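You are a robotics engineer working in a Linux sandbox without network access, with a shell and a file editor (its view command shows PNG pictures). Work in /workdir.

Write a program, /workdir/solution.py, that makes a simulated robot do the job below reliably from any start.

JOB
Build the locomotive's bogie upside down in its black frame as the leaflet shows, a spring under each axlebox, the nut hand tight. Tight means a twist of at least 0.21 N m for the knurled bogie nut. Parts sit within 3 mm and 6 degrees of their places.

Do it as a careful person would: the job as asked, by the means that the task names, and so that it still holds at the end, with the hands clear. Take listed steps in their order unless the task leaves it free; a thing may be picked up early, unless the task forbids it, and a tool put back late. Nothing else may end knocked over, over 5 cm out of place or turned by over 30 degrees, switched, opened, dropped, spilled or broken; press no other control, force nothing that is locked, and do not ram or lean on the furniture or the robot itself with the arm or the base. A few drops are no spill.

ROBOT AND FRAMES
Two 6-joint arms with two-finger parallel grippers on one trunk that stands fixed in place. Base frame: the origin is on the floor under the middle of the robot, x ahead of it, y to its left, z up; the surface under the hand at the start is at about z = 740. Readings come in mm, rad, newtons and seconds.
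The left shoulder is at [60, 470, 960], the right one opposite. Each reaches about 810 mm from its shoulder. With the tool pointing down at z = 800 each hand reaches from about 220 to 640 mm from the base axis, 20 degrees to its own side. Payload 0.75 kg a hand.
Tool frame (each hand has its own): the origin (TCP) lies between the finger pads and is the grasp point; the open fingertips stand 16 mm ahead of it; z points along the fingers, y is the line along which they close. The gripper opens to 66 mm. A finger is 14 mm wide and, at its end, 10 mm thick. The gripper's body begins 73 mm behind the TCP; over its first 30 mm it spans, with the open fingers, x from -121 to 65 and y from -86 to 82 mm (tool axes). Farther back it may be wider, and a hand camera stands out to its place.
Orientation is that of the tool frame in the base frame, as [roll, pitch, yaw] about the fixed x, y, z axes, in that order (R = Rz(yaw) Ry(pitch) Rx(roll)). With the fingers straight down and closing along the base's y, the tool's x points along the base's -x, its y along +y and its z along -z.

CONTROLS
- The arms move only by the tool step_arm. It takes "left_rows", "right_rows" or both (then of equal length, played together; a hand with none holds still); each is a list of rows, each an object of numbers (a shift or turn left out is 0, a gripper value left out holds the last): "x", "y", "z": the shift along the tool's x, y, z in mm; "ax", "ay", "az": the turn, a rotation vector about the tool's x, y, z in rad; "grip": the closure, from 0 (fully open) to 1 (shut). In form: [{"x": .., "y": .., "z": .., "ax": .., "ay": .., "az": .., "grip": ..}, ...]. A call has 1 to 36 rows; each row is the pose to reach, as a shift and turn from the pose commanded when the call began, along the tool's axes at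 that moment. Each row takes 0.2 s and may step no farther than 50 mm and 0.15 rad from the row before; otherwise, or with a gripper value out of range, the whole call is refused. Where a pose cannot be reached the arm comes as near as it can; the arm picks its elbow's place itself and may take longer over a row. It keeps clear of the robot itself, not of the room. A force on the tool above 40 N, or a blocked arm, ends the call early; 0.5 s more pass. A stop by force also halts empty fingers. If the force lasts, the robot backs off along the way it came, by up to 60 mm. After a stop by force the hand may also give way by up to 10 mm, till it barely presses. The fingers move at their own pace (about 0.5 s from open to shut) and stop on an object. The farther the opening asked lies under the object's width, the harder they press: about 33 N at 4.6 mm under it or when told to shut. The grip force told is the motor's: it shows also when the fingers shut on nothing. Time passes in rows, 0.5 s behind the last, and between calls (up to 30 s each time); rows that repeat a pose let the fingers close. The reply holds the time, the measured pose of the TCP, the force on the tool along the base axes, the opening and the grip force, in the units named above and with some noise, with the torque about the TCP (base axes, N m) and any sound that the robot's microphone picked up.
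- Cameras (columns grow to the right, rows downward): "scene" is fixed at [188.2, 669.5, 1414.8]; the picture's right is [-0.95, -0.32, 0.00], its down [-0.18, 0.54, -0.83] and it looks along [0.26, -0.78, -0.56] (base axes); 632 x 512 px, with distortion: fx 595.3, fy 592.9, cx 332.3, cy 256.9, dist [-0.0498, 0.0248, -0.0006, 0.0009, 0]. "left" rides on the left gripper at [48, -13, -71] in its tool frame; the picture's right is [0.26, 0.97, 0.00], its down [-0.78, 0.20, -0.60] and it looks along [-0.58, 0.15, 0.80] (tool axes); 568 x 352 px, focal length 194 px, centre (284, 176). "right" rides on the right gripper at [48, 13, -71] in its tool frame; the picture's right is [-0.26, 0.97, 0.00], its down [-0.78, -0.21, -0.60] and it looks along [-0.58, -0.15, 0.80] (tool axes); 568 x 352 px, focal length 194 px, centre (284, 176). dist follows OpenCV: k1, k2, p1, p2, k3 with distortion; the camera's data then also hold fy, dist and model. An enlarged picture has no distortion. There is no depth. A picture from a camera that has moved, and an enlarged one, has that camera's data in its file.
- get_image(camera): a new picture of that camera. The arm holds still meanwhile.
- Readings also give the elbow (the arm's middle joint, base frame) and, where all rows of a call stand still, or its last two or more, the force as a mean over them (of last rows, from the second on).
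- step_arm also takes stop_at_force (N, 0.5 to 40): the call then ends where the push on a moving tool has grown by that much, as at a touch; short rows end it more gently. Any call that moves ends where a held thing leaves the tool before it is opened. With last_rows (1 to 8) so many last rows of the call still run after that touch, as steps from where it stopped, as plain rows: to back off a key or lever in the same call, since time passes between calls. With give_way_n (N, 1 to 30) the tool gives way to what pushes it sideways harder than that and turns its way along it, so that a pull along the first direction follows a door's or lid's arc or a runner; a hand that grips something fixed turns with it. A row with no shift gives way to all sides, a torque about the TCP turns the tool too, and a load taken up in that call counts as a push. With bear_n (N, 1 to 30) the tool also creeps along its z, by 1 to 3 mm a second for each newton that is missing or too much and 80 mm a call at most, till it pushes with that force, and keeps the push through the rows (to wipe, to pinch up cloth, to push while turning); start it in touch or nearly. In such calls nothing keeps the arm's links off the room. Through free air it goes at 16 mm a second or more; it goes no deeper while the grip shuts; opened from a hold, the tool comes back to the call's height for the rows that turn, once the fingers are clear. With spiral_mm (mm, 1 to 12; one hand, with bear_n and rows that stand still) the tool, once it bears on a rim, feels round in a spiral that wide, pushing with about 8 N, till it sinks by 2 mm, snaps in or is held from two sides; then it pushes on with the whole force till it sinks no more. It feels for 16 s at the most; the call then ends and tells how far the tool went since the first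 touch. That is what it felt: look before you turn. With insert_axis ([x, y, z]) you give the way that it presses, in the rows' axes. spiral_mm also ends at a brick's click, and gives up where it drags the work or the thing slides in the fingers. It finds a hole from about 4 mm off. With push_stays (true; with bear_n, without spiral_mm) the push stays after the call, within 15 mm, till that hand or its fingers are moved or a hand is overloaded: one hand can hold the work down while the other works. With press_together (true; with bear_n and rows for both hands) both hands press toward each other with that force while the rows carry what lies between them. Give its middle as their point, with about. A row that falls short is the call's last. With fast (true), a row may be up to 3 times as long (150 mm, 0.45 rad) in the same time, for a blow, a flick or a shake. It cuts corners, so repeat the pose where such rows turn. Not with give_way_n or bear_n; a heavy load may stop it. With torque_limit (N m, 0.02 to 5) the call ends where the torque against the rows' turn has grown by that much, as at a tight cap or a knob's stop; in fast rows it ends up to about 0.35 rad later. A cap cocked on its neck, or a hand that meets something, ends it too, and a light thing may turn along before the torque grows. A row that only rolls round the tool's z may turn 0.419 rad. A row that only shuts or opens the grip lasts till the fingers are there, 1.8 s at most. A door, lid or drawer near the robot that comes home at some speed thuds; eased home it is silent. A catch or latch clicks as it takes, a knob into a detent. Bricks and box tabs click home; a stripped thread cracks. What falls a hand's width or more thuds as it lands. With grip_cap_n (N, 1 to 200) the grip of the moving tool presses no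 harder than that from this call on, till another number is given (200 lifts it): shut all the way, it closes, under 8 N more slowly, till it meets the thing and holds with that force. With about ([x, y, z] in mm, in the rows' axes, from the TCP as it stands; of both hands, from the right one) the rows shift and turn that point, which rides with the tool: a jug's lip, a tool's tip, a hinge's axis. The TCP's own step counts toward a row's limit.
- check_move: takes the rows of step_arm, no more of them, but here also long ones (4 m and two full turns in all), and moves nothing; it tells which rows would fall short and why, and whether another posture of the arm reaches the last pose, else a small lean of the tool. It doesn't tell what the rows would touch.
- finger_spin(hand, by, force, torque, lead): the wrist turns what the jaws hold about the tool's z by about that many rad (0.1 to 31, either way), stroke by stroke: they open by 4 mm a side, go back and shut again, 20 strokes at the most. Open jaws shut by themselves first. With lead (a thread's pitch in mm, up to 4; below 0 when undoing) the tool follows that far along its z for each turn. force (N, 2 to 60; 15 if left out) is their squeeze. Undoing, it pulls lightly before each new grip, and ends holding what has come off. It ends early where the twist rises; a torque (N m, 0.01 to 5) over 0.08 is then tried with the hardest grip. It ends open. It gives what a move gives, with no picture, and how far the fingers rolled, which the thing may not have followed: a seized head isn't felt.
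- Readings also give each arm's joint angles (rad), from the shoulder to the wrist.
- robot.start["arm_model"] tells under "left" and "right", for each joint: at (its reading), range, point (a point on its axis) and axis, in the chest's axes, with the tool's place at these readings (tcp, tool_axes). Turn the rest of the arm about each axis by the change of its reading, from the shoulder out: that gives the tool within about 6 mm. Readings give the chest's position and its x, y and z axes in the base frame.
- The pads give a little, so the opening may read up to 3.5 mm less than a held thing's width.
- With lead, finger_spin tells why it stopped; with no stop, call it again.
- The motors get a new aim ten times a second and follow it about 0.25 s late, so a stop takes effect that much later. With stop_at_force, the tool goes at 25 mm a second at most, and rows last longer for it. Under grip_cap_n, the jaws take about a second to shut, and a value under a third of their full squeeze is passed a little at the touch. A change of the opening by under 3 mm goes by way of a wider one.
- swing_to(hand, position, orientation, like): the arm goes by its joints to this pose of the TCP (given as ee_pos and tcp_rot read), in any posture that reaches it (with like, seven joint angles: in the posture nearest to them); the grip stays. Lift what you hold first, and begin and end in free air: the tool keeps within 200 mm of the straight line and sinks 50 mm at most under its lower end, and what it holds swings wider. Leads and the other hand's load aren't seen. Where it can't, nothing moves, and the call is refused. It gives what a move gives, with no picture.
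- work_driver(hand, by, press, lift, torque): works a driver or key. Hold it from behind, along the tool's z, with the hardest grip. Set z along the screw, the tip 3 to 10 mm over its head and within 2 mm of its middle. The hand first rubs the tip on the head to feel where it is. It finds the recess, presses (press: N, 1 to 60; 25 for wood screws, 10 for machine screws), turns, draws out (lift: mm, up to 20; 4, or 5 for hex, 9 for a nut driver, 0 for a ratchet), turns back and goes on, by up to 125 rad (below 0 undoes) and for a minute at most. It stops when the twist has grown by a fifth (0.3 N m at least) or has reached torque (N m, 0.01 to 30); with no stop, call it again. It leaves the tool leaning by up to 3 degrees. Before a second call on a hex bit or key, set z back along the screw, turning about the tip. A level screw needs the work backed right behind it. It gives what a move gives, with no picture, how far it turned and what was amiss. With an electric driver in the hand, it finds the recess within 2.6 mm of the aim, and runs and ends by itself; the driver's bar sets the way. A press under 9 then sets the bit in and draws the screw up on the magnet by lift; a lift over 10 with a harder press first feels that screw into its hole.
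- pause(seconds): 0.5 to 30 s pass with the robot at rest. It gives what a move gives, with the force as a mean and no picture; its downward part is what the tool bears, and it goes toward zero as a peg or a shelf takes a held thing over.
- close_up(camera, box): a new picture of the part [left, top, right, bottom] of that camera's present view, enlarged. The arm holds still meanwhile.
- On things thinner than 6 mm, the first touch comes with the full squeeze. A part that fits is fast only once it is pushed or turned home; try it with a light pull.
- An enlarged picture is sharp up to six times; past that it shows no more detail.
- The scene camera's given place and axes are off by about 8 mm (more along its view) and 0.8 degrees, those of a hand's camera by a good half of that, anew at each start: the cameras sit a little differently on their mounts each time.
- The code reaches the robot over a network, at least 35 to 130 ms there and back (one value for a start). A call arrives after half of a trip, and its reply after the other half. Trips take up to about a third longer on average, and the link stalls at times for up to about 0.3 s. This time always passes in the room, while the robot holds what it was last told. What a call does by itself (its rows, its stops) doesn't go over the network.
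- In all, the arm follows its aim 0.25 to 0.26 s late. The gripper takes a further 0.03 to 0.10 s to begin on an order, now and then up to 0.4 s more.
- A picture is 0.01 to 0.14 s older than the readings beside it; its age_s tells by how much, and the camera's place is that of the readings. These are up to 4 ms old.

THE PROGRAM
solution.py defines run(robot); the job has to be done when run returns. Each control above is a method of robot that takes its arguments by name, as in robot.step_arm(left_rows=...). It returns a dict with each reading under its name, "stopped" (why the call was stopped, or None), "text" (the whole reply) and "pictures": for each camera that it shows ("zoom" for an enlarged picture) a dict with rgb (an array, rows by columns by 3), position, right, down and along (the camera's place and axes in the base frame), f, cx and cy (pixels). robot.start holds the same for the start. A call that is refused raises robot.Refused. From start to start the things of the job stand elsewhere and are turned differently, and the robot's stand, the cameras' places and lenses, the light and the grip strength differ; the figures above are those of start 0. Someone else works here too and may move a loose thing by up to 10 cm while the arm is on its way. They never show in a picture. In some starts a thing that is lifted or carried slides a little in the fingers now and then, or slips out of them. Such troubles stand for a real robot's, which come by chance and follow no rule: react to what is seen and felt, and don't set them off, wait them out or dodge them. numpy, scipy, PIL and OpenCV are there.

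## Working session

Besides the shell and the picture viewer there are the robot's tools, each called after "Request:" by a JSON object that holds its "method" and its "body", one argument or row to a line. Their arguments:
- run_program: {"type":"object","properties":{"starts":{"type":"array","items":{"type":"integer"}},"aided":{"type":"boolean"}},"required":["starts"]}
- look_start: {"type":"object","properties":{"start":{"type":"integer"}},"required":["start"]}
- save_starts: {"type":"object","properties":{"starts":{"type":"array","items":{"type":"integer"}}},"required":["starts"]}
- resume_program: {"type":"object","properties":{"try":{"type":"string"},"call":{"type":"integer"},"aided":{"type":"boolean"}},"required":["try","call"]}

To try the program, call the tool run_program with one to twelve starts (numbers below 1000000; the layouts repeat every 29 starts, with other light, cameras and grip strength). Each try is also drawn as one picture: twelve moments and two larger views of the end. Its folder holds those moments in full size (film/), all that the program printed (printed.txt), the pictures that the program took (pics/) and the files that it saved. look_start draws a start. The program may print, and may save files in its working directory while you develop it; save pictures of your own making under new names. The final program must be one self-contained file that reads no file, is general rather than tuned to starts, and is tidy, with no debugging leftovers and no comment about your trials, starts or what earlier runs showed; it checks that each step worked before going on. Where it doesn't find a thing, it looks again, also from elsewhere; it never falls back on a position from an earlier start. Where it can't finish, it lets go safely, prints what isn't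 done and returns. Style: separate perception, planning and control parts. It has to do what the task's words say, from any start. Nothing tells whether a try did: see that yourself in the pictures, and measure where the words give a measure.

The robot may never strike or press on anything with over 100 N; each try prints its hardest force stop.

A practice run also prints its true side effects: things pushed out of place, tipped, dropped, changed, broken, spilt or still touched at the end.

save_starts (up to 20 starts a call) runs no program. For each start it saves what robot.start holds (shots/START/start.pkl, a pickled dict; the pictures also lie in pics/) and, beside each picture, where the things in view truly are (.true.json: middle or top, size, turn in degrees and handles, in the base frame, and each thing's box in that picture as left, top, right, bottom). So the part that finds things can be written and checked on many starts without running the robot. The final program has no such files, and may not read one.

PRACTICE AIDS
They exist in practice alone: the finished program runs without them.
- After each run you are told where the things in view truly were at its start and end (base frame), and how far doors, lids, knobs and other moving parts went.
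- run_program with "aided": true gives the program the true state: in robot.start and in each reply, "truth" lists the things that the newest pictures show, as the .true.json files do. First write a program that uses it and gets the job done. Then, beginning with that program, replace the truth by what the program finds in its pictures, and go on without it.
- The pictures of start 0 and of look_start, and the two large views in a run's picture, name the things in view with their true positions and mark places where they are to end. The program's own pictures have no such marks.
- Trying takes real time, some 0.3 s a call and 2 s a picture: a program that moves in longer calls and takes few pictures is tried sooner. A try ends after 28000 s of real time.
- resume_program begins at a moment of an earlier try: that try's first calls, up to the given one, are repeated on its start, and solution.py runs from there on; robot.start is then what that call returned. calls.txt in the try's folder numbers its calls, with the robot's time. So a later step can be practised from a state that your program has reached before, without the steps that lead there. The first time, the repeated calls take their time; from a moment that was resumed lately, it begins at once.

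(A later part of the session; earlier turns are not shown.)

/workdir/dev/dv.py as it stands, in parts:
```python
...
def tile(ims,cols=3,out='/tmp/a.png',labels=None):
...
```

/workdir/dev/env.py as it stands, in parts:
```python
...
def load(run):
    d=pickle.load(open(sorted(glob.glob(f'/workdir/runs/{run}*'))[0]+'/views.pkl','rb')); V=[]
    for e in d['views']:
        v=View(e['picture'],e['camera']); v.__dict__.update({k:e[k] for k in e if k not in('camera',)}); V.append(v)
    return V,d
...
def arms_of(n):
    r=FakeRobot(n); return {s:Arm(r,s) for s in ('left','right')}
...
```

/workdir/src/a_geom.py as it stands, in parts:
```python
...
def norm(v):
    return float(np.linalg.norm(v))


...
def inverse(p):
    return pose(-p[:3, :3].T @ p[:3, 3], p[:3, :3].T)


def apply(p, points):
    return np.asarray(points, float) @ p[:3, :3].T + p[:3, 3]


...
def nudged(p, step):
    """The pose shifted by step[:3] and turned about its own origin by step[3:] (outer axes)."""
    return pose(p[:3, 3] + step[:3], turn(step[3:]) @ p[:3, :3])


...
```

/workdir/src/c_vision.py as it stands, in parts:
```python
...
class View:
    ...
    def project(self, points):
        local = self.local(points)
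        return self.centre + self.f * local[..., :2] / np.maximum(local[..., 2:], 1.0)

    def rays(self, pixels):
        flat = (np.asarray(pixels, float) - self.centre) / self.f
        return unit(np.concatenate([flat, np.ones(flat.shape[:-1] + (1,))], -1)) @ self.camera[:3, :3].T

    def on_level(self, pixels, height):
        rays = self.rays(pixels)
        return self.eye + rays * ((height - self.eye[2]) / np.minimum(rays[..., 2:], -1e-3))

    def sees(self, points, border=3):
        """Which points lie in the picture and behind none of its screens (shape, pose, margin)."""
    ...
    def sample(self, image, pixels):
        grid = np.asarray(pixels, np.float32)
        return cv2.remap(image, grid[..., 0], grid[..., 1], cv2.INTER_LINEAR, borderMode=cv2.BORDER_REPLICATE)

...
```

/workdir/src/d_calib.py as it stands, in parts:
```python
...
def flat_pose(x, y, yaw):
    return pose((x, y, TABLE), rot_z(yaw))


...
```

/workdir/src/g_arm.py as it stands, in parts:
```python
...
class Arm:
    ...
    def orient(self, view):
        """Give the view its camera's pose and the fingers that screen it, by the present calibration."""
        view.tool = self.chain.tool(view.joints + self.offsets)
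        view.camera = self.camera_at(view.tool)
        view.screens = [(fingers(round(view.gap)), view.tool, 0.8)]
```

Request:
{"method": "run_program", "body": {
  "starts": [1,3,4,6,7,10,12,13],
  "aided": true
}}

```text
start 1: the program ran to its end; ended at 113 s after 70 calls; force stops 0; side effects: none; picture: runs/017_start1/film.png
truly, at the start (base frame, mm): bogie frame middle [538.0, -312.0, 779.0], turned -115.0 degrees; bogie spring middle [619.0, 85.0, 757.0], turned 116.0 degrees; bronze axlebox middle [397.0, 54.0, 761.0], turned -69.0 degrees; bogie spring middle [346.0, 20.0, 747.0], turned -72.0 degrees; bronze axlebox middle [450.0, 248.0, 749.0], turned -171.0 degrees; bogie spring middle [525.0, -142.0, 747.0], turned 34.0 degrees; bronze axlebox middle [333.0, 136.0, 751.0], turned 109.0 degrees; bogie spring middle [579.0, -166.0, 747.0], turned -35.0 degrees; bronze axlebox middle [395.0, 99.0, 761.0], turned -168.0 degrees; wheel set middle [545.0, 170.0, 791.0], turned -90.0 degrees; wheel set middle [545.0, 65.0, 791.0], turned -90.0 degrees; keep plate middle [525.0, -50.0, 764.0], turned 0.0 degrees; thick washer middle [387.0, -45.0, 760.0], turned -90.0 degrees; knurled bogie nut middle [347.0, -176.0, 749.0], turned 84.0 degrees; bogie parts board middle [487.0, 45.0, 766.0], turned -90.0 degrees; whistle disc middle [509.0, 343.0, 758.0], turned -90.0 degrees
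truly, at the end (base frame, mm): bogie frame middle [538.0, -312.0, 779.0], turned -115.0 degrees; bronze axlebox middle [397.0, 54.0, 761.0], turned -69.0 degrees; bogie spring middle [346.0, 20.0, 747.0], turned -72.0 degrees; bronze axlebox middle [450.0, 248.0, 749.0], turned -171.0 degrees; bogie spring middle [525.0, -142.0, 747.0], turned 34.0 degrees; bronze axlebox middle [333.0, 136.0, 751.0], turned 109.0 degrees; bogie spring middle [579.0, -166.0, 747.0], turned -35.0 degrees; bronze axlebox middle [395.0, 99.0, 761.0], turned -168.0 degrees; wheel set middle [545.0, 170.0, 791.0], turned -90.0 degrees; wheel set middle [545.0, 65.0, 791.0], turned -90.0 degrees; keep plate middle [525.0, -50.0, 764.0], turned 0.0 degrees; thick washer middle [387.0, -45.0, 760.0], turned -90.0 degrees; knurled bogie nut middle [347.0, -176.0, 749.0], turned 84.0 degrees; valve bonnet middle [513.0, 465.0, 768.0], turned -90.0 degrees; pivot pin middle [510.0, 530.0, 761.0], turned -90.0 degrees; copper washer middle [513.0, 400.0, 759.0], turned -90.0 degrees

start 3: the program ran to its end; ended at 111 s after 70 calls; force stops 0; side effects: none; picture: runs/017_start3/film.png
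truly, at the start (base frame, mm): bogie frame middle [393.0, -369.0, 779.0], turned -94.0 degrees; bogie spring middle [261.0, -135.0, 747.0], turned 82.0 degrees; bronze axlebox middle [407.0, 32.0, 761.0], turned 99.0 degrees; bogie spring middle [279.0, -59.0, 747.0], turned -13.0 degrees; bronze axlebox middle [475.0, -166.0, 761.0], turned -131.0 degrees; bogie spring middle [511.0, -232.0, 747.0], turned 158.0 degrees; bronze axlebox middle [568.0, -198.0, 756.0], turned -121.0 degrees; bronze axlebox middle [290.0, 179.0, 751.0], turned -26.0 degrees; wheel set middle [495.0, 119.0, 791.0], turned -90.0 degrees; wheel set middle [495.0, 14.0, 791.0], turned -90.0 degrees; keep plate middle [475.0, -100.0, 764.0], turned 0.0 degrees; thick washer middle [337.0, -95.0, 760.0], turned -90.0 degrees; knurled bogie nut middle [378.0, -166.0, 759.0], turned 178.0 degrees; bogie parts board middle [437.0, -5.0, 766.0], turned -90.0 degrees; whistle disc middle [459.0, 293.0, 758.0], turned -90.0 degrees; bogie leaflet middle [725.0, -293.0, 873.0], turned -95.0 degrees
truly, at the end (base frame, mm): bogie frame middle [393.0, -369.0, 779.0], turned -94.0 degrees; bogie spring middle [261.0, -135.0, 747.0], turned 82.0 degrees; bronze axlebox middle [407.0, 32.0, 761.0], turned 99.0 degrees; bogie spring middle [279.0, -59.0, 747.0], turned -13.0 degrees; bronze axlebox middle [475.0, -166.0, 761.0], turned -131.0 degrees; bogie spring middle [511.0, -232.0, 747.0], turned 158.0 degrees; bronze axlebox middle [568.0, -198.0, 756.0], turned -121.0 degrees; bronze axlebox middle [290.0, 179.0, 751.0], turned -26.0 degrees; wheel set middle [495.0, 119.0, 791.0], turned -90.0 degrees; wheel set middle [495.0, 14.0, 791.0], turned -90.0 degrees; keep plate middle [475.0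, -100.0, 764.0], turned 0.0 degrees; thick washer middle [337.0, -95.0, 760.0], turned -90.0 degrees; knurled bogie nut middle [378.0, -166.0, 759.0], turned 178.0 degrees; pivot pin middle [460.0, 480.0, 761.0], turned -90.0 degrees; valve bonnet middle [463.0, 415.0, 768.0], turned -90.0 degrees; copper washer middle [463.0, 350.0, 759.0], turned -90.0 degrees

start 4: the program ran to its end; ended at 111 s after 70 calls; force stops 0; side effects: none; picture: runs/017_start4/film.png
truly, at the start (base frame, mm): bogie frame middle [405.0, -324.0, 779.0], turned -48.0 degrees; bogie spring middle [524.0, 31.0, 757.0], turned -3.0 degrees; bronze axlebox middle [392.0, 154.0, 761.0], turned -180.0 degrees; bogie spring middle [477.0, -148.0, 746.0], turned -174.0 degrees; bronze axlebox middle [580.0, 215.0, 758.0], turned -167.0 degrees; bogie spring middle [594.0, 134.0, 747.0], turned -140.0 degrees; bronze axlebox middle [293.0, 90.0, 757.0], turned -176.0 degrees; bronze axlebox middle [414.0, -143.0, 758.0], turned 87.0 degrees; wheel set middle [476.0, 268.0, 779.0], turned 94.0 degrees; wheel set middle [435.0, 113.0, 789.0], turned -90.0 degrees; keep plate middle [475.0, -50.0, 764.0], turned 0.0 degrees; thick washer middle [337.0, -45.0, 760.0], turned -90.0 degrees; knurled bogie nut middle [334.0, -171.0, 749.0], turned -26.0 degrees; bogie parts board middle [437.0, 45.0, 766.0], turned -90.0 degrees; whistle disc middle [459.0, 343.0, 758.0], turned -90.0 degrees; whistle bowl middle [527.0, 346.0, 799.0], turned -90.0 degrees
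truly, at the end (base frame, mm): bogie frame middle [405.0, -324.0, 779.0], turned -48.0 degrees; bogie spring middle [524.0, 31.0, 757.0], turned -3.0 degrees; bronze axlebox middle [392.0, 154.0, 761.0], turned -180.0 degrees; bogie spring middle [477.0, -148.0, 746.0], turned -174.0 degrees; bronze axlebox middle [580.0, 215.0, 758.0], turned -167.0 degrees; bogie spring middle [594.0, 134.0, 747.0], turned -140.0 degrees; bronze axlebox middle [293.0, 90.0, 757.0], turned -176.0 degrees; bogie spring middle [537.0, -115.0, 757.0], turned 84.0 degrees; bronze axlebox middle [414.0, -143.0, 758.0], turned 87.0 degrees; wheel set middle [476.0, 268.0, 779.0], turned 94.0 degrees; wheel set middle [435.0, 113.0, 789.0], turned -90.0 degrees; keep plate middle [475.0, -50.0, 764.0], turned 0.0 degrees; thick washer middle [337.0, -45.0, 760.0], turned -90.0 degrees; knurled bogie nut middle [334.0, -171.0, 749.0], turned -26.0 degrees; valve bonnet middle [463.0, 465.0, 768.0], turned -90.0 degrees; pivot pin middle [460.0, 530.0, 761.0], turned -90.0 degrees

start 6: the program ran to its end; ended at 114 s after 70 calls; force stops 0; side effects: none; picture: runs/017_start6/film.png
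truly, at the start (base frame, mm): bogie frame middle [366.0, -264.0, 779.0], turned 10.0 degrees; bogie spring middle [287.0, 65.0, 747.0], turned 30.0 degrees; bronze axlebox middle [294.0, 143.0, 758.0], turned -25.0 degrees; bogie spring middle [341.0, 51.0, 757.0], turned -148.0 degrees; bronze axlebox middle [412.0, -165.0, 749.0], turned -152.0 degrees; bogie spring middle [553.0, -188.0, 747.0], turned 8.0 degrees; bronze axlebox middle [396.0, 251.0, 751.0], turned -164.0 degrees; bogie spring middle [382.0, 24.0, 757.0], turned -117.0 degrees; bronze axlebox middle [341.0, -173.0, 751.0], turned 44.0 degrees; wheel set middle [536.0, 194.0, 783.0], turned -172.0 degrees; wheel set middle [495.0, 64.0, 791.0], turned -90.0 degrees; keep plate middle [475.0, -50.0, 764.0], turned 0.0 degrees; thick washer middle [337.0, -45.0, 760.0], turned -90.0 degrees; knurled bogie nut middle [278.0, 21.0, 749.0], turned 79.0 degrees; bogie parts board middle [437.0, 45.0, 766.0], turned -90.0 degrees; whistle disc middle [459.0, 343.0, 758.0], turned -90.0 degrees
truly, at the end (base frame, mm): bogie frame middle [366.0, -264.0, 779.0], turned 10.0 degrees; bogie spring middle [287.0, 65.0, 747.0], turned 30.0 degrees; bronze axlebox middle [294.0, 143.0, 758.0], turned -25.0 degrees; bogie spring middle [341.0, 51.0, 757.0], turned -148.0 degrees; bronze axlebox middle [412.0, -165.0, 749.0], turned -152.0 degrees; bogie spring middle [553.0, -188.0, 747.0], turned 8.0 degrees; bronze axlebox middle [396.0, 251.0, 751.0], turned -164.0 degrees; bogie spring middle [382.0, 24.0, 757.0], turned -117.0 degrees; bronze axlebox middle [341.0, -173.0, 751.0], turned 44.0 degrees; wheel set middle [536.0, 194.0, 783.0], turned -172.0 degrees; wheel set middle [495.0, 64.0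, 791.0], turned -90.0 degrees; keep plate middle [475.0, -50.0, 764.0], turned 0.0 degrees; thick washer middle [337.0, -45.0, 760.0], turned -90.0 degrees; knurled bogie nut middle [278.0, 21.0, 749.0], turned 79.0 degrees; valve bonnet middle [463.0, 465.0, 768.0], turned -90.0 degrees; pivot pin middle [460.0, 530.0, 761.0], turned -90.0 degrees

start 7: the program ran to its end; ended at 113 s after 70 calls; force stops 0; side effects: none; picture: runs/017_start7/film.png
truly, at the start (base frame, mm): bogie frame middle [491.0, -363.0, 779.0], turned -163.0 degrees; bogie spring middle [592.0, 164.0, 757.0], turned 152.0 degrees; bronze axlebox middle [405.0, 247.0, 751.0], turned 104.0 degrees; bogie spring middle [583.0, 235.0, 747.0], turned 51.0 degrees; bronze axlebox middle [341.0, -56.0, 757.0], turned 38.0 degrees; bogie spring middle [358.0, -157.0, 747.0], turned -40.0 degrees; bronze axlebox middle [354.0, 216.0, 761.0], turned -83.0 degrees; bogie spring middle [442.0, 255.0, 747.0], turned -27.0 degrees; bronze axlebox middle [605.0, 60.0, 761.0], turned 91.0 degrees; wheel set middle [501.0, 145.0, 789.0], turned -1.0 degrees; wheel set middle [468.0, -219.0, 779.0], turned 43.0 degrees; keep plate middle [525.0, -50.0, 764.0], turned 0.0 degrees; thick washer middle [387.0, -45.0, 760.0], turned -90.0 degrees; knurled bogie nut middle [316.0, 74.0, 749.0], turned 49.0 degrees; bogie parts board middle [487.0, 45.0, 766.0], turned -90.0 degrees
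truly, at the end (base frame, mm): bogie frame middle [491.0, -363.0, 779.0], turned -163.0 degrees; bogie spring middle [592.0, 164.0, 757.0], turned 152.0 degrees; bronze axlebox middle [405.0, 247.0, 751.0], turned 104.0 degrees; bogie spring middle [583.0, 235.0, 747.0], turned 51.0 degrees; bronze axlebox middle [341.0, -56.0, 757.0], turned 38.0 degrees; bogie spring middle [358.0, -157.0, 747.0], turned -40.0 degrees; bronze axlebox middle [354.0, 216.0, 761.0], turned -83.0 degrees; bogie spring middle [442.0, 255.0, 747.0], turned -27.0 degrees; bronze axlebox middle [605.0, 60.0, 761.0], turned 91.0 degrees; wheel set middle [501.0, 145.0, 789.0], turned -1.0 degrees; wheel set middle [468.0, -219.0, 779.0], turned 43.0 degrees; keep plate middle [525.0, -50.0, 764.0], turned 0.0 degrees; thick washer middle [387.0, -45.0, 760.0], turned -90.0 degrees; knurled bogie nut middle [316.0, 74.0, 749.0], turned 49.0 degrees; valve bonnet middle [513.0, 465.0, 768.0], turned -90.0 degrees; pivot pin middle [510.0, 530.0, 761.0], turned -90.0 degrees

start 10: the program ran to its end; ended at 115 s after 70 calls; force stops 0; side effects: none; picture: runs/017_start10/film.png
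truly, at the start (base frame, mm): bogie frame middle [523.0, -347.0, 779.0], turned -12.0 degrees; bogie spring middle [514.0, 219.0, 757.0], turned 65.0 degrees; bronze axlebox middle [467.0, -126.0, 761.0], turned -25.0 degrees; bogie spring middle [379.0, 62.0, 757.0], turned -115.0 degrees; bronze axlebox middle [447.0, 199.0, 761.0], turned 52.0 degrees; bogie spring middle [326.0, 95.0, 747.0], turned 71.0 degrees; bronze axlebox middle [477.0, -175.0, 751.0], turned 144.0 degrees; bogie spring middle [413.0, -165.0, 747.0], turned -15.0 degrees; bronze axlebox middle [349.0, -168.0, 751.0], turned 1.0 degrees; wheel set middle [598.0, 220.0, 783.0], turned 90.0 degrees; wheel set middle [545.0, 64.0, 791.0], turned -90.0 degrees; keep plate middle [525.0, -50.0, 764.0], turned 0.0 degrees; thick washer middle [387.0, -45.0, 760.0], turned -90.0 degrees; knurled bogie nut middle [342.0, -104.0, 752.0], turned 3.0 degrees; bogie parts board middle [487.0, 45.0, 766.0], turned -90.0 degrees; bogie leaflet middle [766.0, -187.0, 873.0], turned -83.0 degrees
truly, at the end (base frame, mm): bogie frame middle [523.0, -347.0, 779.0], turned -12.0 degrees; bogie spring middle [514.0, 219.0, 757.0], turned 65.0 degrees; bronze axlebox middle [467.0, -126.0, 761.0], turned -25.0 degrees; bogie spring middle [379.0, 62.0, 757.0], turned -115.0 degrees; bronze axlebox middle [447.0, 199.0, 761.0], turned 52.0 degrees; bogie spring middle [326.0, 95.0, 747.0], turned 71.0 degrees; bronze axlebox middle [477.0, -175.0, 751.0], turned 144.0 degrees; bogie spring middle [413.0, -165.0, 747.0], turned -15.0 degrees; bronze axlebox middle [349.0, -168.0, 751.0], turned 1.0 degrees; wheel set middle [598.0, 220.0, 783.0], turned 90.0 degrees; wheel set middle [545.0, 64.0, 791.0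], turned -90.0 degrees; keep plate middle [525.0, -50.0, 764.0], turned 0.0 degrees; thick washer middle [387.0, -45.0, 760.0], turned -90.0 degrees; knurled bogie nut middle [342.0, -104.0, 752.0], turned 3.0 degrees; valve bonnet middle [513.0, 465.0, 768.0], turned -90.0 degrees; pivot pin middle [510.0, 530.0, 761.0], turned -90.0 degrees

start 12: the program ran to its end; ended at 111 s after 70 calls; force stops 0; side effects: none; picture: runs/017_start12/film.png
truly, at the start (base frame, mm): bogie frame middle [425.0, -239.0, 779.0], turned 25.0 degrees; bogie spring middle [268.0, 105.0, 747.0], turned -71.0 degrees; bronze axlebox middle [451.0, 201.0, 761.0], turned -10.0 degrees; bogie spring middle [380.0, 71.0, 757.0], turned 169.0 degrees; bronze axlebox middle [588.0, 16.0, 751.0], turned -98.0 degrees; bogie spring middle [362.0, -126.0, 757.0], turned -61.0 degrees; bronze axlebox middle [405.0, -128.0, 761.0], turned -17.0 degrees; bogie spring middle [579.0, -110.0, 746.0], turned 90.0 degrees; bronze axlebox middle [318.0, 138.0, 761.0], turned 171.0 degrees; wheel set middle [641.0, 319.0, 779.0], turned -118.0 degrees; wheel set middle [495.0, 64.0, 791.0], turned -90.0 degrees; keep plate middle [475.0, -50.0, 764.0], turned 0.0 degrees; thick washer middle [337.0, -45.0, 760.0], turned -90.0 degrees; knurled bogie nut middle [491.0, -152.0, 754.0], turned -180.0 degrees; bogie parts board middle [437.0, 45.0, 766.0], turned -90.0 degrees; whistle disc middle [459.0, 343.0, 758.0], turned -90.0 degrees
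truly, at the end (base frame, mm): bogie frame middle [425.0, -239.0, 779.0], turned 25.0 degrees; bogie spring middle [268.0, 105.0, 747.0], turned -71.0 degrees; bronze axlebox middle [451.0, 201.0, 761.0], turned -10.0 degrees; bogie spring middle [380.0, 71.0, 757.0], turned 169.0 degrees; bogie spring middle [362.0, -126.0, 757.0], turned -61.0 degrees; bronze axlebox middle [405.0, -128.0, 761.0], turned -17.0 degrees; bogie spring middle [579.0, -110.0, 746.0], turned 90.0 degrees; bronze axlebox middle [318.0, 138.0, 761.0], turned 171.0 degrees; wheel set middle [641.0, 319.0, 779.0], turned -118.0 degrees; wheel set middle [495.0, 64.0, 791.0], turned -90.0 degrees; keep plate middle [475.0, -50.0, 764.0], turned 0.0 degrees; thick washer middle [337.0, -45.0, 760.0], turned -90.0 degrees; knurled bogie nut middle [491.0, -152.0, 754.0], turned -180.0 degrees; valve bonnet middle [463.0, 465.0, 768.0], turned -90.0 degrees; pivot pin middle [460.0, 530.0, 761.0], turned -90.0 degrees; copper washer middle [463.0, 400.0, 759.0], turned -90.0 degrees

start 13: the program ran to its end; ended at 119 s after 69 calls; force stops 0; side effects: none; picture: runs/017_start13/film.png
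truly, at the start (base frame, mm): bogie frame middle [560.0, -377.0, 779.0], turned 38.0 degrees; bogie spring middle [439.0, 254.0, 747.0], turned 140.0 degrees; bronze axlebox middle [546.0, 127.0, 761.0], turned 119.0 degrees; bogie spring middle [529.0, -117.0, 757.0], turned 96.0 degrees; bronze axlebox middle [473.0, 47.0, 761.0], turned 63.0 degrees; bogie spring middle [518.0, 90.0, 757.0], turned -5.0 degrees; bronze axlebox middle [443.0, 133.0, 757.0], turned -15.0 degrees; bogie spring middle [684.0, -247.0, 747.0], turned -29.0 degrees; bronze axlebox middle [486.0, -162.0, 751.0], turned -140.0 degrees; wheel set middle [661.0, 237.0, 783.0], turned 67.0 degrees; wheel set middle [645.0, 65.0, 791.0], turned -90.0 degrees; keep plate middle [625.0, -50.0, 764.0], turned 0.0 degrees; thick washer middle [487.0, -45.0, 760.0], turned -90.0 degrees; knurled bogie nut middle [441.0, -115.0, 750.0], turned 166.0 degrees; bogie parts board middle [587.0, 45.0, 766.0], turned -90.0 degrees; whistle disc middle [609.0, 343.0, 758.0], turned -90.0 degrees
truly, at the end (base frame, mm): bogie frame middle [560.0, -377.0, 779.0], turned 38.0 degrees; bogie spring middle [439.0, 254.0, 747.0], turned 140.0 degrees; bronze axlebox middle [546.0, 127.0, 761.0], turned 119.0 degrees; bogie spring middle [529.0, -117.0, 757.0], turned 96.0 degrees; bronze axlebox middle [473.0, 47.0, 761.0], turned 63.0 degrees; bogie spring middle [518.0, 90.0, 757.0], turned -5.0 degrees; bronze axlebox middle [443.0, 133.0, 757.0], turned -15.0 degrees; bogie spring middle [684.0, -247.0, 747.0], turned -29.0 degrees; bronze axlebox middle [486.0, -162.0, 751.0], turned -140.0 degrees; wheel set middle [661.0, 237.0, 783.0], turned 67.0 degrees; wheel set middle [645.0, 65.0, 791.0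], turned -90.0 degrees; keep plate middle [625.0, -50.0, 764.0], turned 0.0 degrees; thick washer middle [487.0, -45.0, 760.0], turned -90.0 degrees; knurled bogie nut middle [441.0, -115.0, 750.0], turned 166.0 degrees; bogie parts board middle [587.0, 45.0, 766.0], turned -90.0 degrees; valve bonnet middle [613.0, 465.0, 768.0], turned -90.0 degrees
```

```bash
cd /workdir; ls runs | tail -9; for d in runs/01[7-9]* runs/02*; do echo $d; grep -v '^rows' $d/log.txt | grep -E 'board|fingers' | cut -c1-130; done
```

```text
016_start0
017_start1
017_start10
017_start12
017_start13
017_start3
017_start4
017_start6
017_start7
runs/017_start1
board left 0.722786888475952 0.7670447716150002 340 [497.32  40.23 742.81]
  fingers 0.9691413648195595
 [ 0.   -0.   -0.   -0.    0.   -0.    0.    0.   -0.    0.   -0.    0.  ]] {'board': array([476.08,  42.33,  -0.01])}
board right 0.5485525562127025 0.8208146212095551 281 [472.15  23.48 719.99]
  fingers 0.974810847819674
 [ 2.68  0.2  -0.29 -3.96 -2.81 -1.75 -2.42 -2.43 -0.65 -0.31  0.2   0.22]] {'board': array([487.2 ,  53.4 ,   0.02])}
runs/017_start10
board left 0.7413952050475987 0.7271544418410201 352 [495.97  51.22 742.49]
  fingers 0.9614272475216259
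 [ 0.    0.    0.   -0.   -0.   -0.   -0.   -0.    0.   -0.    0.    0.  ]] {'board': array([486.84,  39.98,  -0.01])}
board right 0.629067692237674 0.761168349747869 268 [477.69  56.39 741.8 ]
  fingers 0.9382548537668223
 [-0.22  0.13 -0.45  0.16  0.19  1.52 -5.05 -7.49  5.96  0.42 -0.12  0.19]] {'board': array([489.61,  43.23,  -0.  ])}
runs/017_start12
board left 0.5848743539535379 0.7046019996494679 267 [420.09  54.36 724.38]
  fingers 0.9441761886615972
 [-0.   -0.   -0.    0.    0.    0.   -0.   -0.    0.   -0.    0.    0.  ]] {'board': array([455.22,  55.2 ,   0.03])}
board right 0.5946304048113811 0.697530231795052 243 [423.61  35.16 734.77]
  fingers 0.9581872845124565
 [ 0.69  0.26 -0.4  -2.22 -1.35  0.35  0.14  2.6   3.74  0.3  -0.43 -0.27]] {'board': array([443.26,  44.2 ,  -0.  ])}
runs/017_start13
board left 0.5206681446922066 0.7700667405562374 349 [549.31  31.43 716.46]
  fingers 0.9116230041879869
 [ 0.    0.   -0.    0.    0.    0.    0.   -0.   -0.   -0.    0.   -0.  ]] {'board': array([597.45,  65.24,   0.01])}
board right 0.4886554393892974 0.8625817512086005 317 [580.42  71.12 734.12]
  fingers 0.958299201266644
 [ 0.66  0.77 -1.44 -1.47  2.23  4.74  7.12  2.62 -3.42  0.09 -0.12  0.13]] {'board': array([584.74,  47.99,  -0.01])}
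runs/017_start3
board left 0.6029837744654021 0.7198451387996972 273 [445.91   3.69 740.21]
  fingers 0.9681315514162924
 [-0.   -0.   -0.    0.    0.    0.   -0.   -0.   -0.    0.   -0.   -0.  ]] {'board': array([435.91, -11.65,  -0.01])}
board right 0.5314577519470197 0.6673357499531783 241 [422.16  -7.68 744.84]
  fingers 0.9678105513835341
 [ 0.71 -0.08  0.2  -2.52 -1.    0.76 -0.64 -0.72 11.25 -0.11  0.36  0.15]] {'board': array([441.13,  -7.27,  -0.01])}
runs/017_start4
board left 0.583291359739095 0.8166962139614491 253 [435.97  23.32 737.7 ]
  fingers 0.9741470425849188
 [-0.   -0.    0.   -0.    0.    0.   -0.   -0.    0.   -0.    0.    0.  ]] {'board': array([432.46,  46.57,   0.02])}
board right 0.6694487181194941 0.8855733231031214 242 [461.44  30.4  741.51]
  fingers 0.9782421185526474
 [-0.45  0.04  0.07  2.35 -0.56 -3.21  9.38  5.23 -4.59 -0.16 -0.26 -0.08]] {'board': array([435.42,  49.37,   0.01])}
runs/017_start6
board left 0.5789778271192988 0.7625984496830238 264 [416.48  59.01 720.07]
  fingers 0.9421024597393007
 [ 0.   -0.    0.   -0.    0.   -0.    0.    0.    0.   -0.   -0.   -0.  ]] {'board': array([454.69,  57.77,   0.03])}
board right 0.6230792050742399 0.8708272099197101 230 [445.09  45.7  745.3 ]
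  fingers 0.9609642417175158
 [-0.53 -0.09  0.13  0.54  0.69 -0.4   5.65  1.2   3.06 -0.35 -0.33 -0.28]] {'board': array([438.26,  42.45,  -0.01])}
runs/017_start7
board left 0.7656533061594203 0.7889269994314595 358 [495.35  51.46 738.47]
  fingers 0.9763141911159623
 [ 0.   -0.   -0.    0.   -0.   -0.   -0.    0.    0.   -0.   -0.    0.  ]] {'board': array([488.21,  43.  ,  -0.  ])}
board right 0.6395454114050512 0.8506356273933323 278 [483.6   48.96 726.56]
  fingers 0.9156445776954517
 [ 0.83  0.26 -0.53 -2.99 -0.11 -2.52  4.59 -0.08 -6.42  0.47 -0.1  -0.01]] {'board': array([490.42,  45.08,   0.  ])}
runs/02*grep: runs/02*/log.txt: No such file or directory
```

```bash
cd /workdir
cat >> dev/env.py <<'E'
def survey(n):
    """calibrated views of run 017, truth moved into the calibrated frame"""
    V,d=load('017_start%d/'%n); A=arms_of(n)
    for a,v in zip(A.values(),d['cal']): a.offsets,a.mount=v[:6].copy(),nudged(a.nominal_mount,v[6:])
    for v in V: A[v.side].orient(v)
    B=flat_pose(*d['things']['board']); T=d['truth']; c=[t for t in T if t['name']=='bogie parts board'][0]['centre']
    M=B@inverse(flat_pose(c[0],c[1],0))
    for t in T+[v.tag for v in V if isinstance(v.tag,dict)]: t['p']=apply(M,t['centre'])
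    return V,B,T,A
SURVEYS=(1,3,4,6,7,10,12,13)
E
python3 - <<'E'
exec(open('/workdir/dev/env.py').read())
ims=[]
for n in (4,12):
    V,B,T,A=survey(n); ims+=[v.rgb for v in V if v.tag=='tile']
tile(ims,3)
E
```

```text
Traceback (most recent call last):
  File "<stdin>", line 4, in <module>
  File "<string>", line 33, in survey
  File "<string>", line 6, in load
NotADirectoryError: [Errno 20] Not a directory: '/workdir/runs/017_start4/calls.txt/views.pkl'
```

View /tmp/a.png

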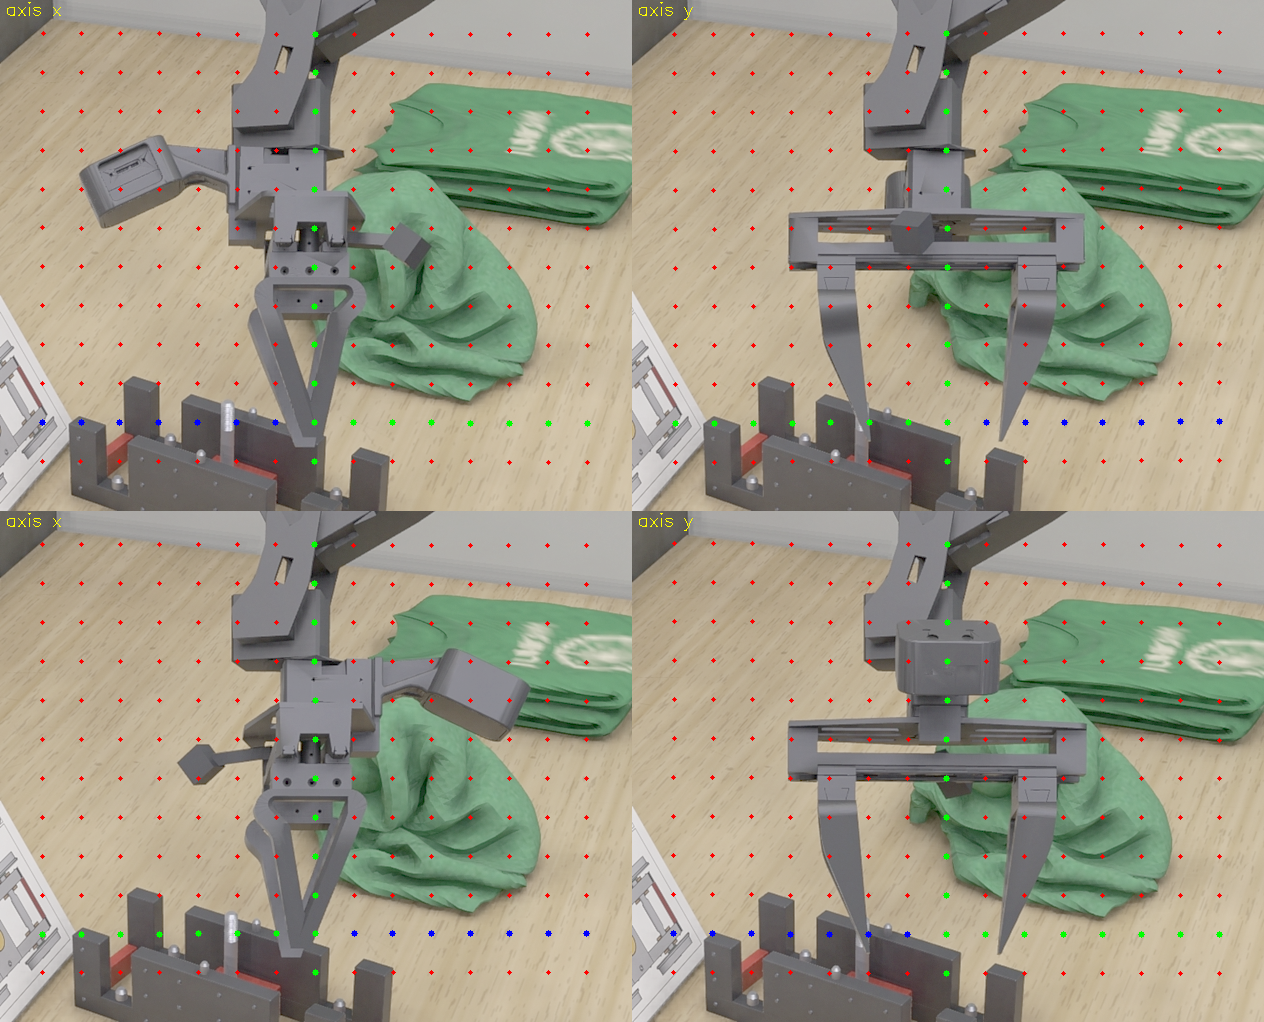

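```bash
cd /workdir && sed -i "s#'017_start%d/'%n#'017_start%d'%n#" dev/env.py && python3 - <<'E'
exec(open('/workdir/dev/env.py').read())
ims=[]
for n in (4,12):
    V,B,T,A=survey(n); ims+=[v.rgb for v in V if v.tag=='tile']
tile(ims,3)
E
```

```text
(no output)
```

View /tmp/a.png

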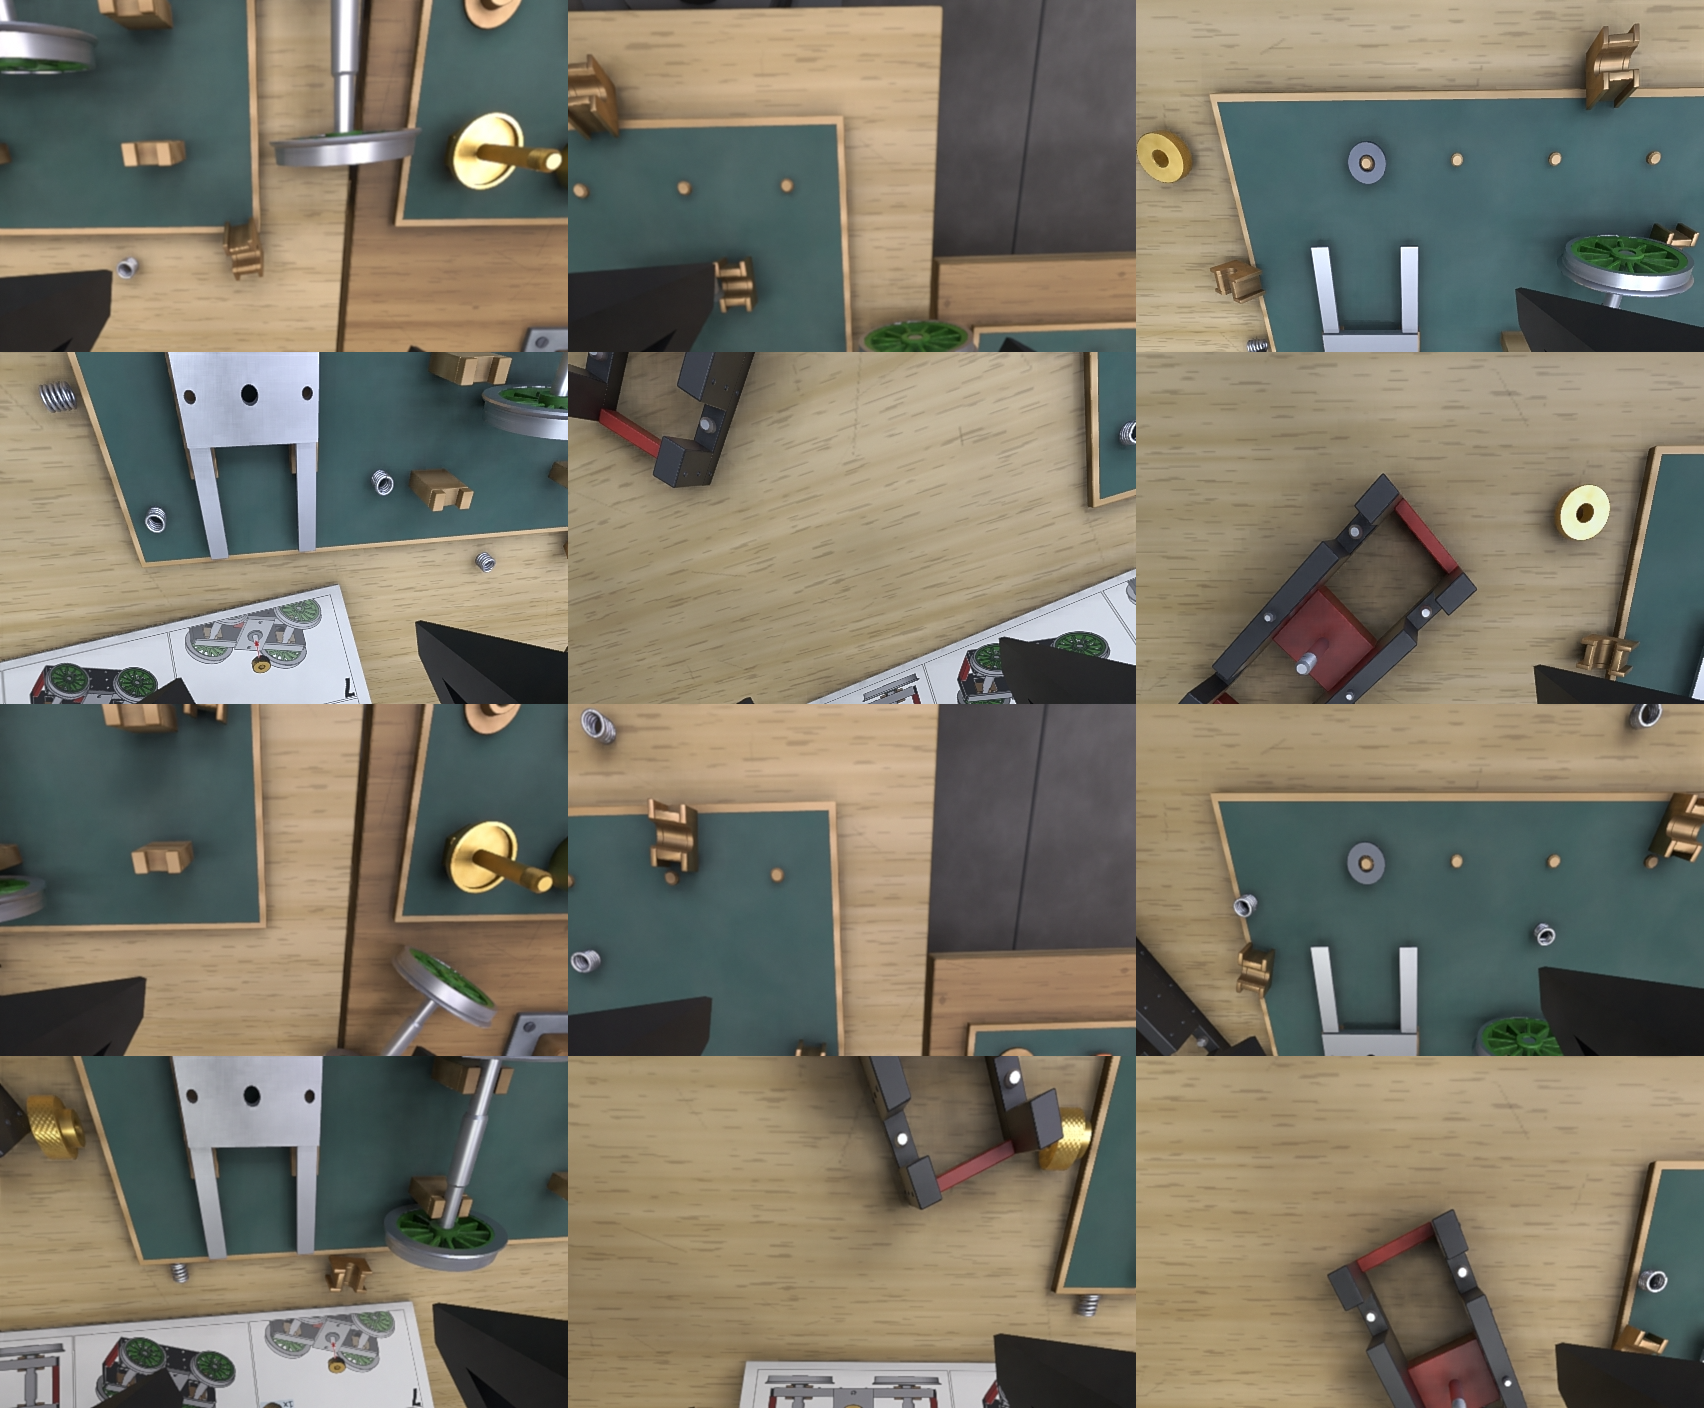

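```bash
cd /workdir && python3 - <<'E'
exec(open('/workdir/dev/env.py').read())
ims={}
for n in SURVEYS:
    V,B,T,A=survey(n)
    for v in V:
        if isinstance(v.tag,dict):
            c=v.project(v.tag['p']); r=int(22*v.f/norm(v.tag['p']-v.eye))
            im=cv2.resize(cv2.getRectSubPix(v.rgb,(2*r,2*r),tuple(c)),(128,128),interpolation=cv2.INTER_AREA)
            ims.setdefault(v.tag['name'],[]).append((im,'%d t%d'%(n,v.tag['tilt'])))
L=[x for k in sorted(ims) for x in ims[k]]
tile([x[0] for x in L],12,labels=[x[1] for x in L]); print({k:len(v) for k,v in ims.items()})
E
```

```text
{'bronze axlebox': 31, 'bogie spring': 32, 'thick washer': 8, 'knurled bogie nut': 8}
```

View /tmp/a.png

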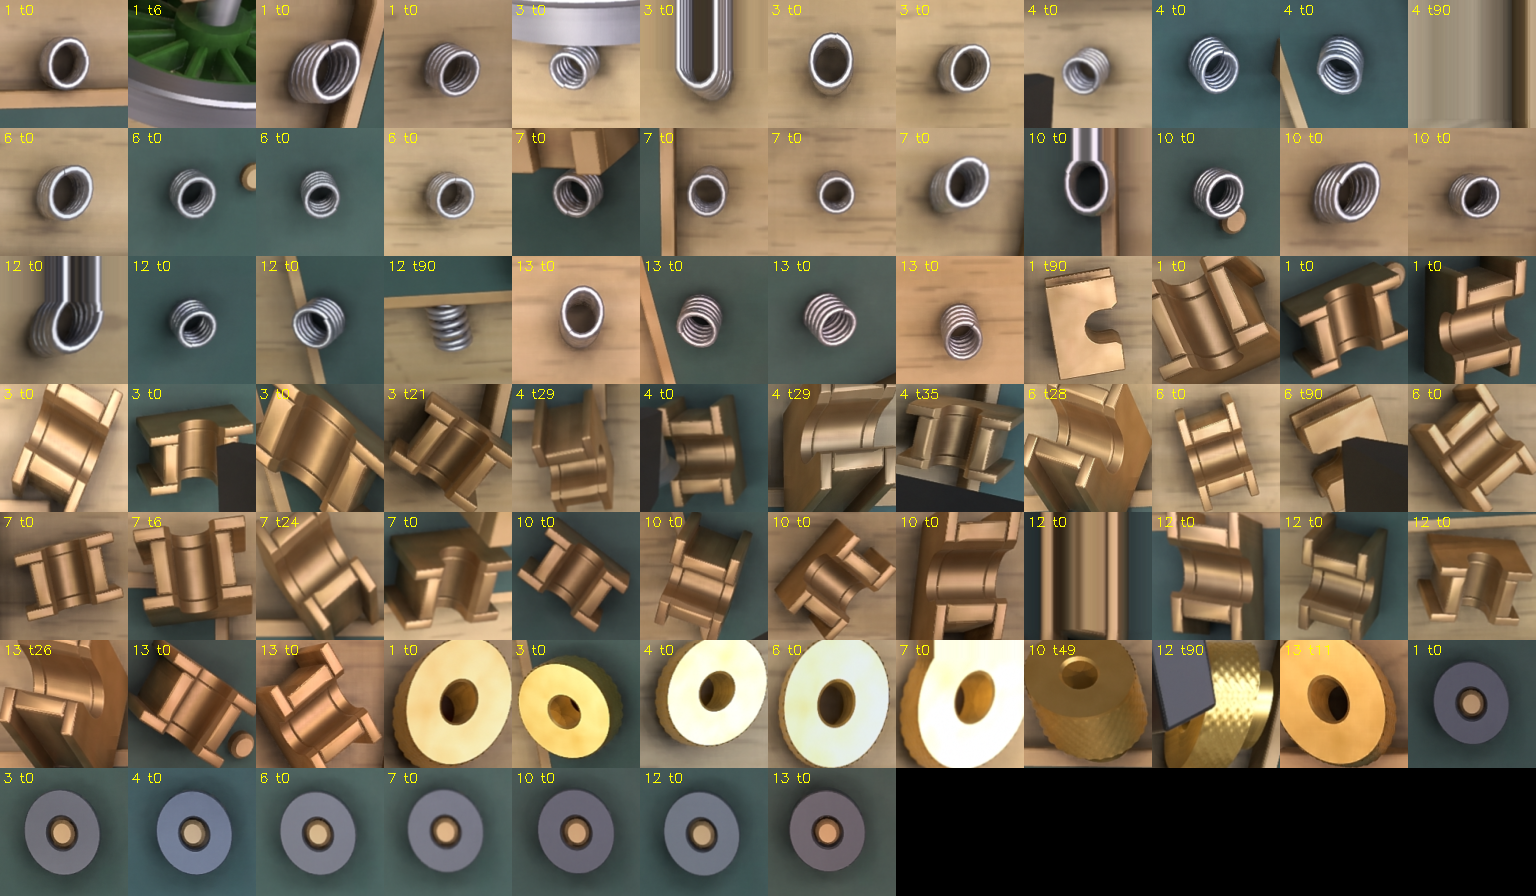

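```bash
cd /workdir && cat > /tmp/t1.py <<'E'
exec(open('/workdir/dev/env.py').read())
def busyness(view, sigma):
    gx, gy = cv2.Sobel(view.tone, -1, 1, 0) / 8, cv2.Sobel(view.tone, -1, 0, 1) / 8
    power=(gx*gx+gy*gy).sum(2); weight=power/(power+0.06**2)**2*(power/(power+0.06**2))
    xx, xy, yy = (cv2.GaussianBlur((a * b).sum(2)*weight, (0, 0), sigma) for a, b in ((gx, gx), (gx, gy), (gy, gy)))
    return (xx+yy-np.sqrt((xx-yy)**2+4*xy**2))
ims=[]; vals=[]
for n in SURVEYS:
    V,B,T,A=survey(n)
    for v in V:
        if v.tag!='tile': continue
        d=norm(v.on_level(v.size/2,745)-v.eye); b=busyness(v,5*v.f/d)
        for t in T:
            if t['name'] in('bogie spring','bronze axlebox','knurled bogie nut','thick washer') and v.sees(t['p'][None],15)[0]:
                u,w=v.project(t['p']).astype(int); vals.append((t['name'][:8],b[w-10:w+10,u-10:u+10].max(),n))
        if n in(4,10): ims.append(cv2.resize((v.rgb*0.5+np.dstack([np.clip(b*1500,0,128),0*b,0*b])).astype(np.uint8),None,fx=.7,fy=.7))
for k in set(x[0] for x in vals): print(k,np.sort([x[1] for x in vals if x[0]==k]).round(2))
tile(ims,4)
E
python3 /tmp/t1.py
```

```text
bronze a [0.15 0.18 0.22 0.26 0.26 0.27 0.27 0.3  0.32 0.32 0.33 0.33 0.35 0.35 0.37 0.37 0.38 0.38 0.38 0.39 0.39 0.39 0.4  0.42 0.42 0.43 0.43 0.44 0.44 0.45 0.45 0.46 0.46 0.46 0.47 0.47 0.47 0.47 0.48
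 0.48 0.5  0.5  0.56]
knurled  [0.18 0.25 0.3  0.31 0.31 0.31 0.32 0.33 0.35 0.39 0.48]
thick wa [0.44 0.46 0.46 0.46 0.46 0.47 0.48 0.5 ]
bogie sp [0.25 0.29 0.35 0.35 0.36 0.38 0.38 0.38 0.39 0.41 0.41 0.41 0.43 0.43 0.43 0.43 0.44 0.44 0.44 0.44 0.45 0.45 0.46 0.47 0.47 0.47 0.48 0.48 0.48 0.49 0.49 0.5  0.5  0.51 0.51 0.51 0.51 0.52 0.52
 0.52 0.52 0.53 0.53 0.56 0.57 0.6 ]
```

View /tmp/a.png

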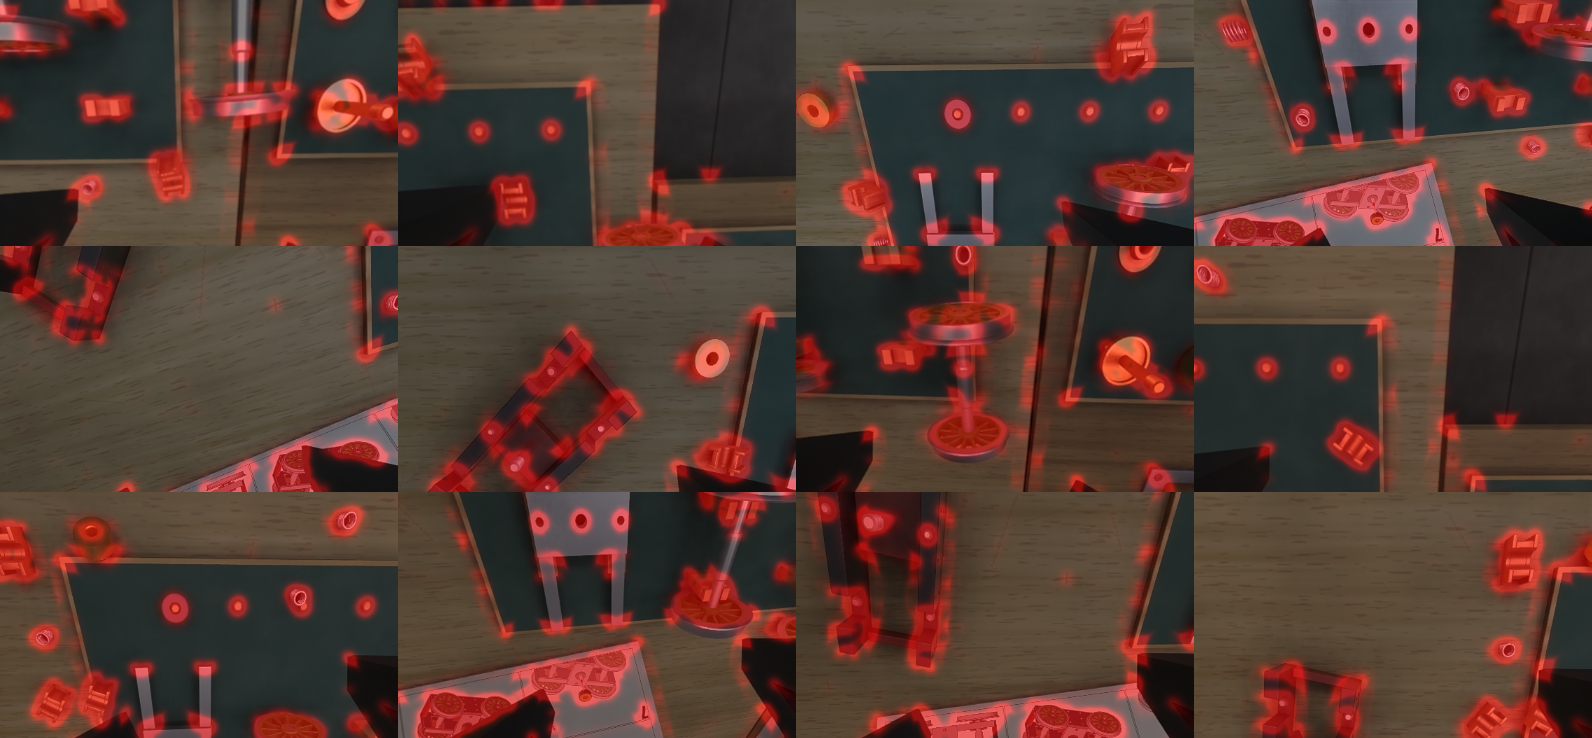

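```bash
cd /workdir && cat > /tmp/t2.py <<'E'
exec(open('/workdir/dev/env.py').read())
ims=[]
for n in (3,4,12,13):
    V,B,T,A=survey(n); V=[v for v in V if v.f<200]
    x,y=np.meshgrid(np.arange(150,1000,4.),np.arange(-750,650,4.),indexing='ij'); G=np.dstack([x,y,0*x+742])
    S=[]
    for v in V:
        g=np.stack(np.meshgrid(np.arange(0,568,8),np.arange(0,352,8)),-1)
        ok=v.sees(v.eye+300*v.rays(g.reshape(-1,2)),-9).reshape(g.shape[:2]); ok=cv2.erode(cv2.resize(ok.astype(np.uint8),(568,352),interpolation=0),np.ones((13,13)))
        px=v.project(G); m=cv2.remap(ok,*px.astype(np.float32).transpose(2,0,1),0)>0
        s=v.sample(v.rgb,px).astype(float); s[~m]=np.nan; S.append(s)
    S=np.array(S); M=np.nan_to_num(np.nanmedian(S,0)).astype(np.uint8); ims.append(M[::-1,::-1]); print(n,len(V))
tile([cv2.resize(i,None,fx=2,fy=2) for i in ims],2)
E
python3 /tmp/t2.py 2>&1 | grep -v -i warn
```

```text
  S=np.array(S); M=np.nan_to_num(np.nanmedian(S,0)).astype(np.uint8); ims.append(M[::-1,::-1]); print(n,len(V))
3 24
4 24
12 24
13 24
```

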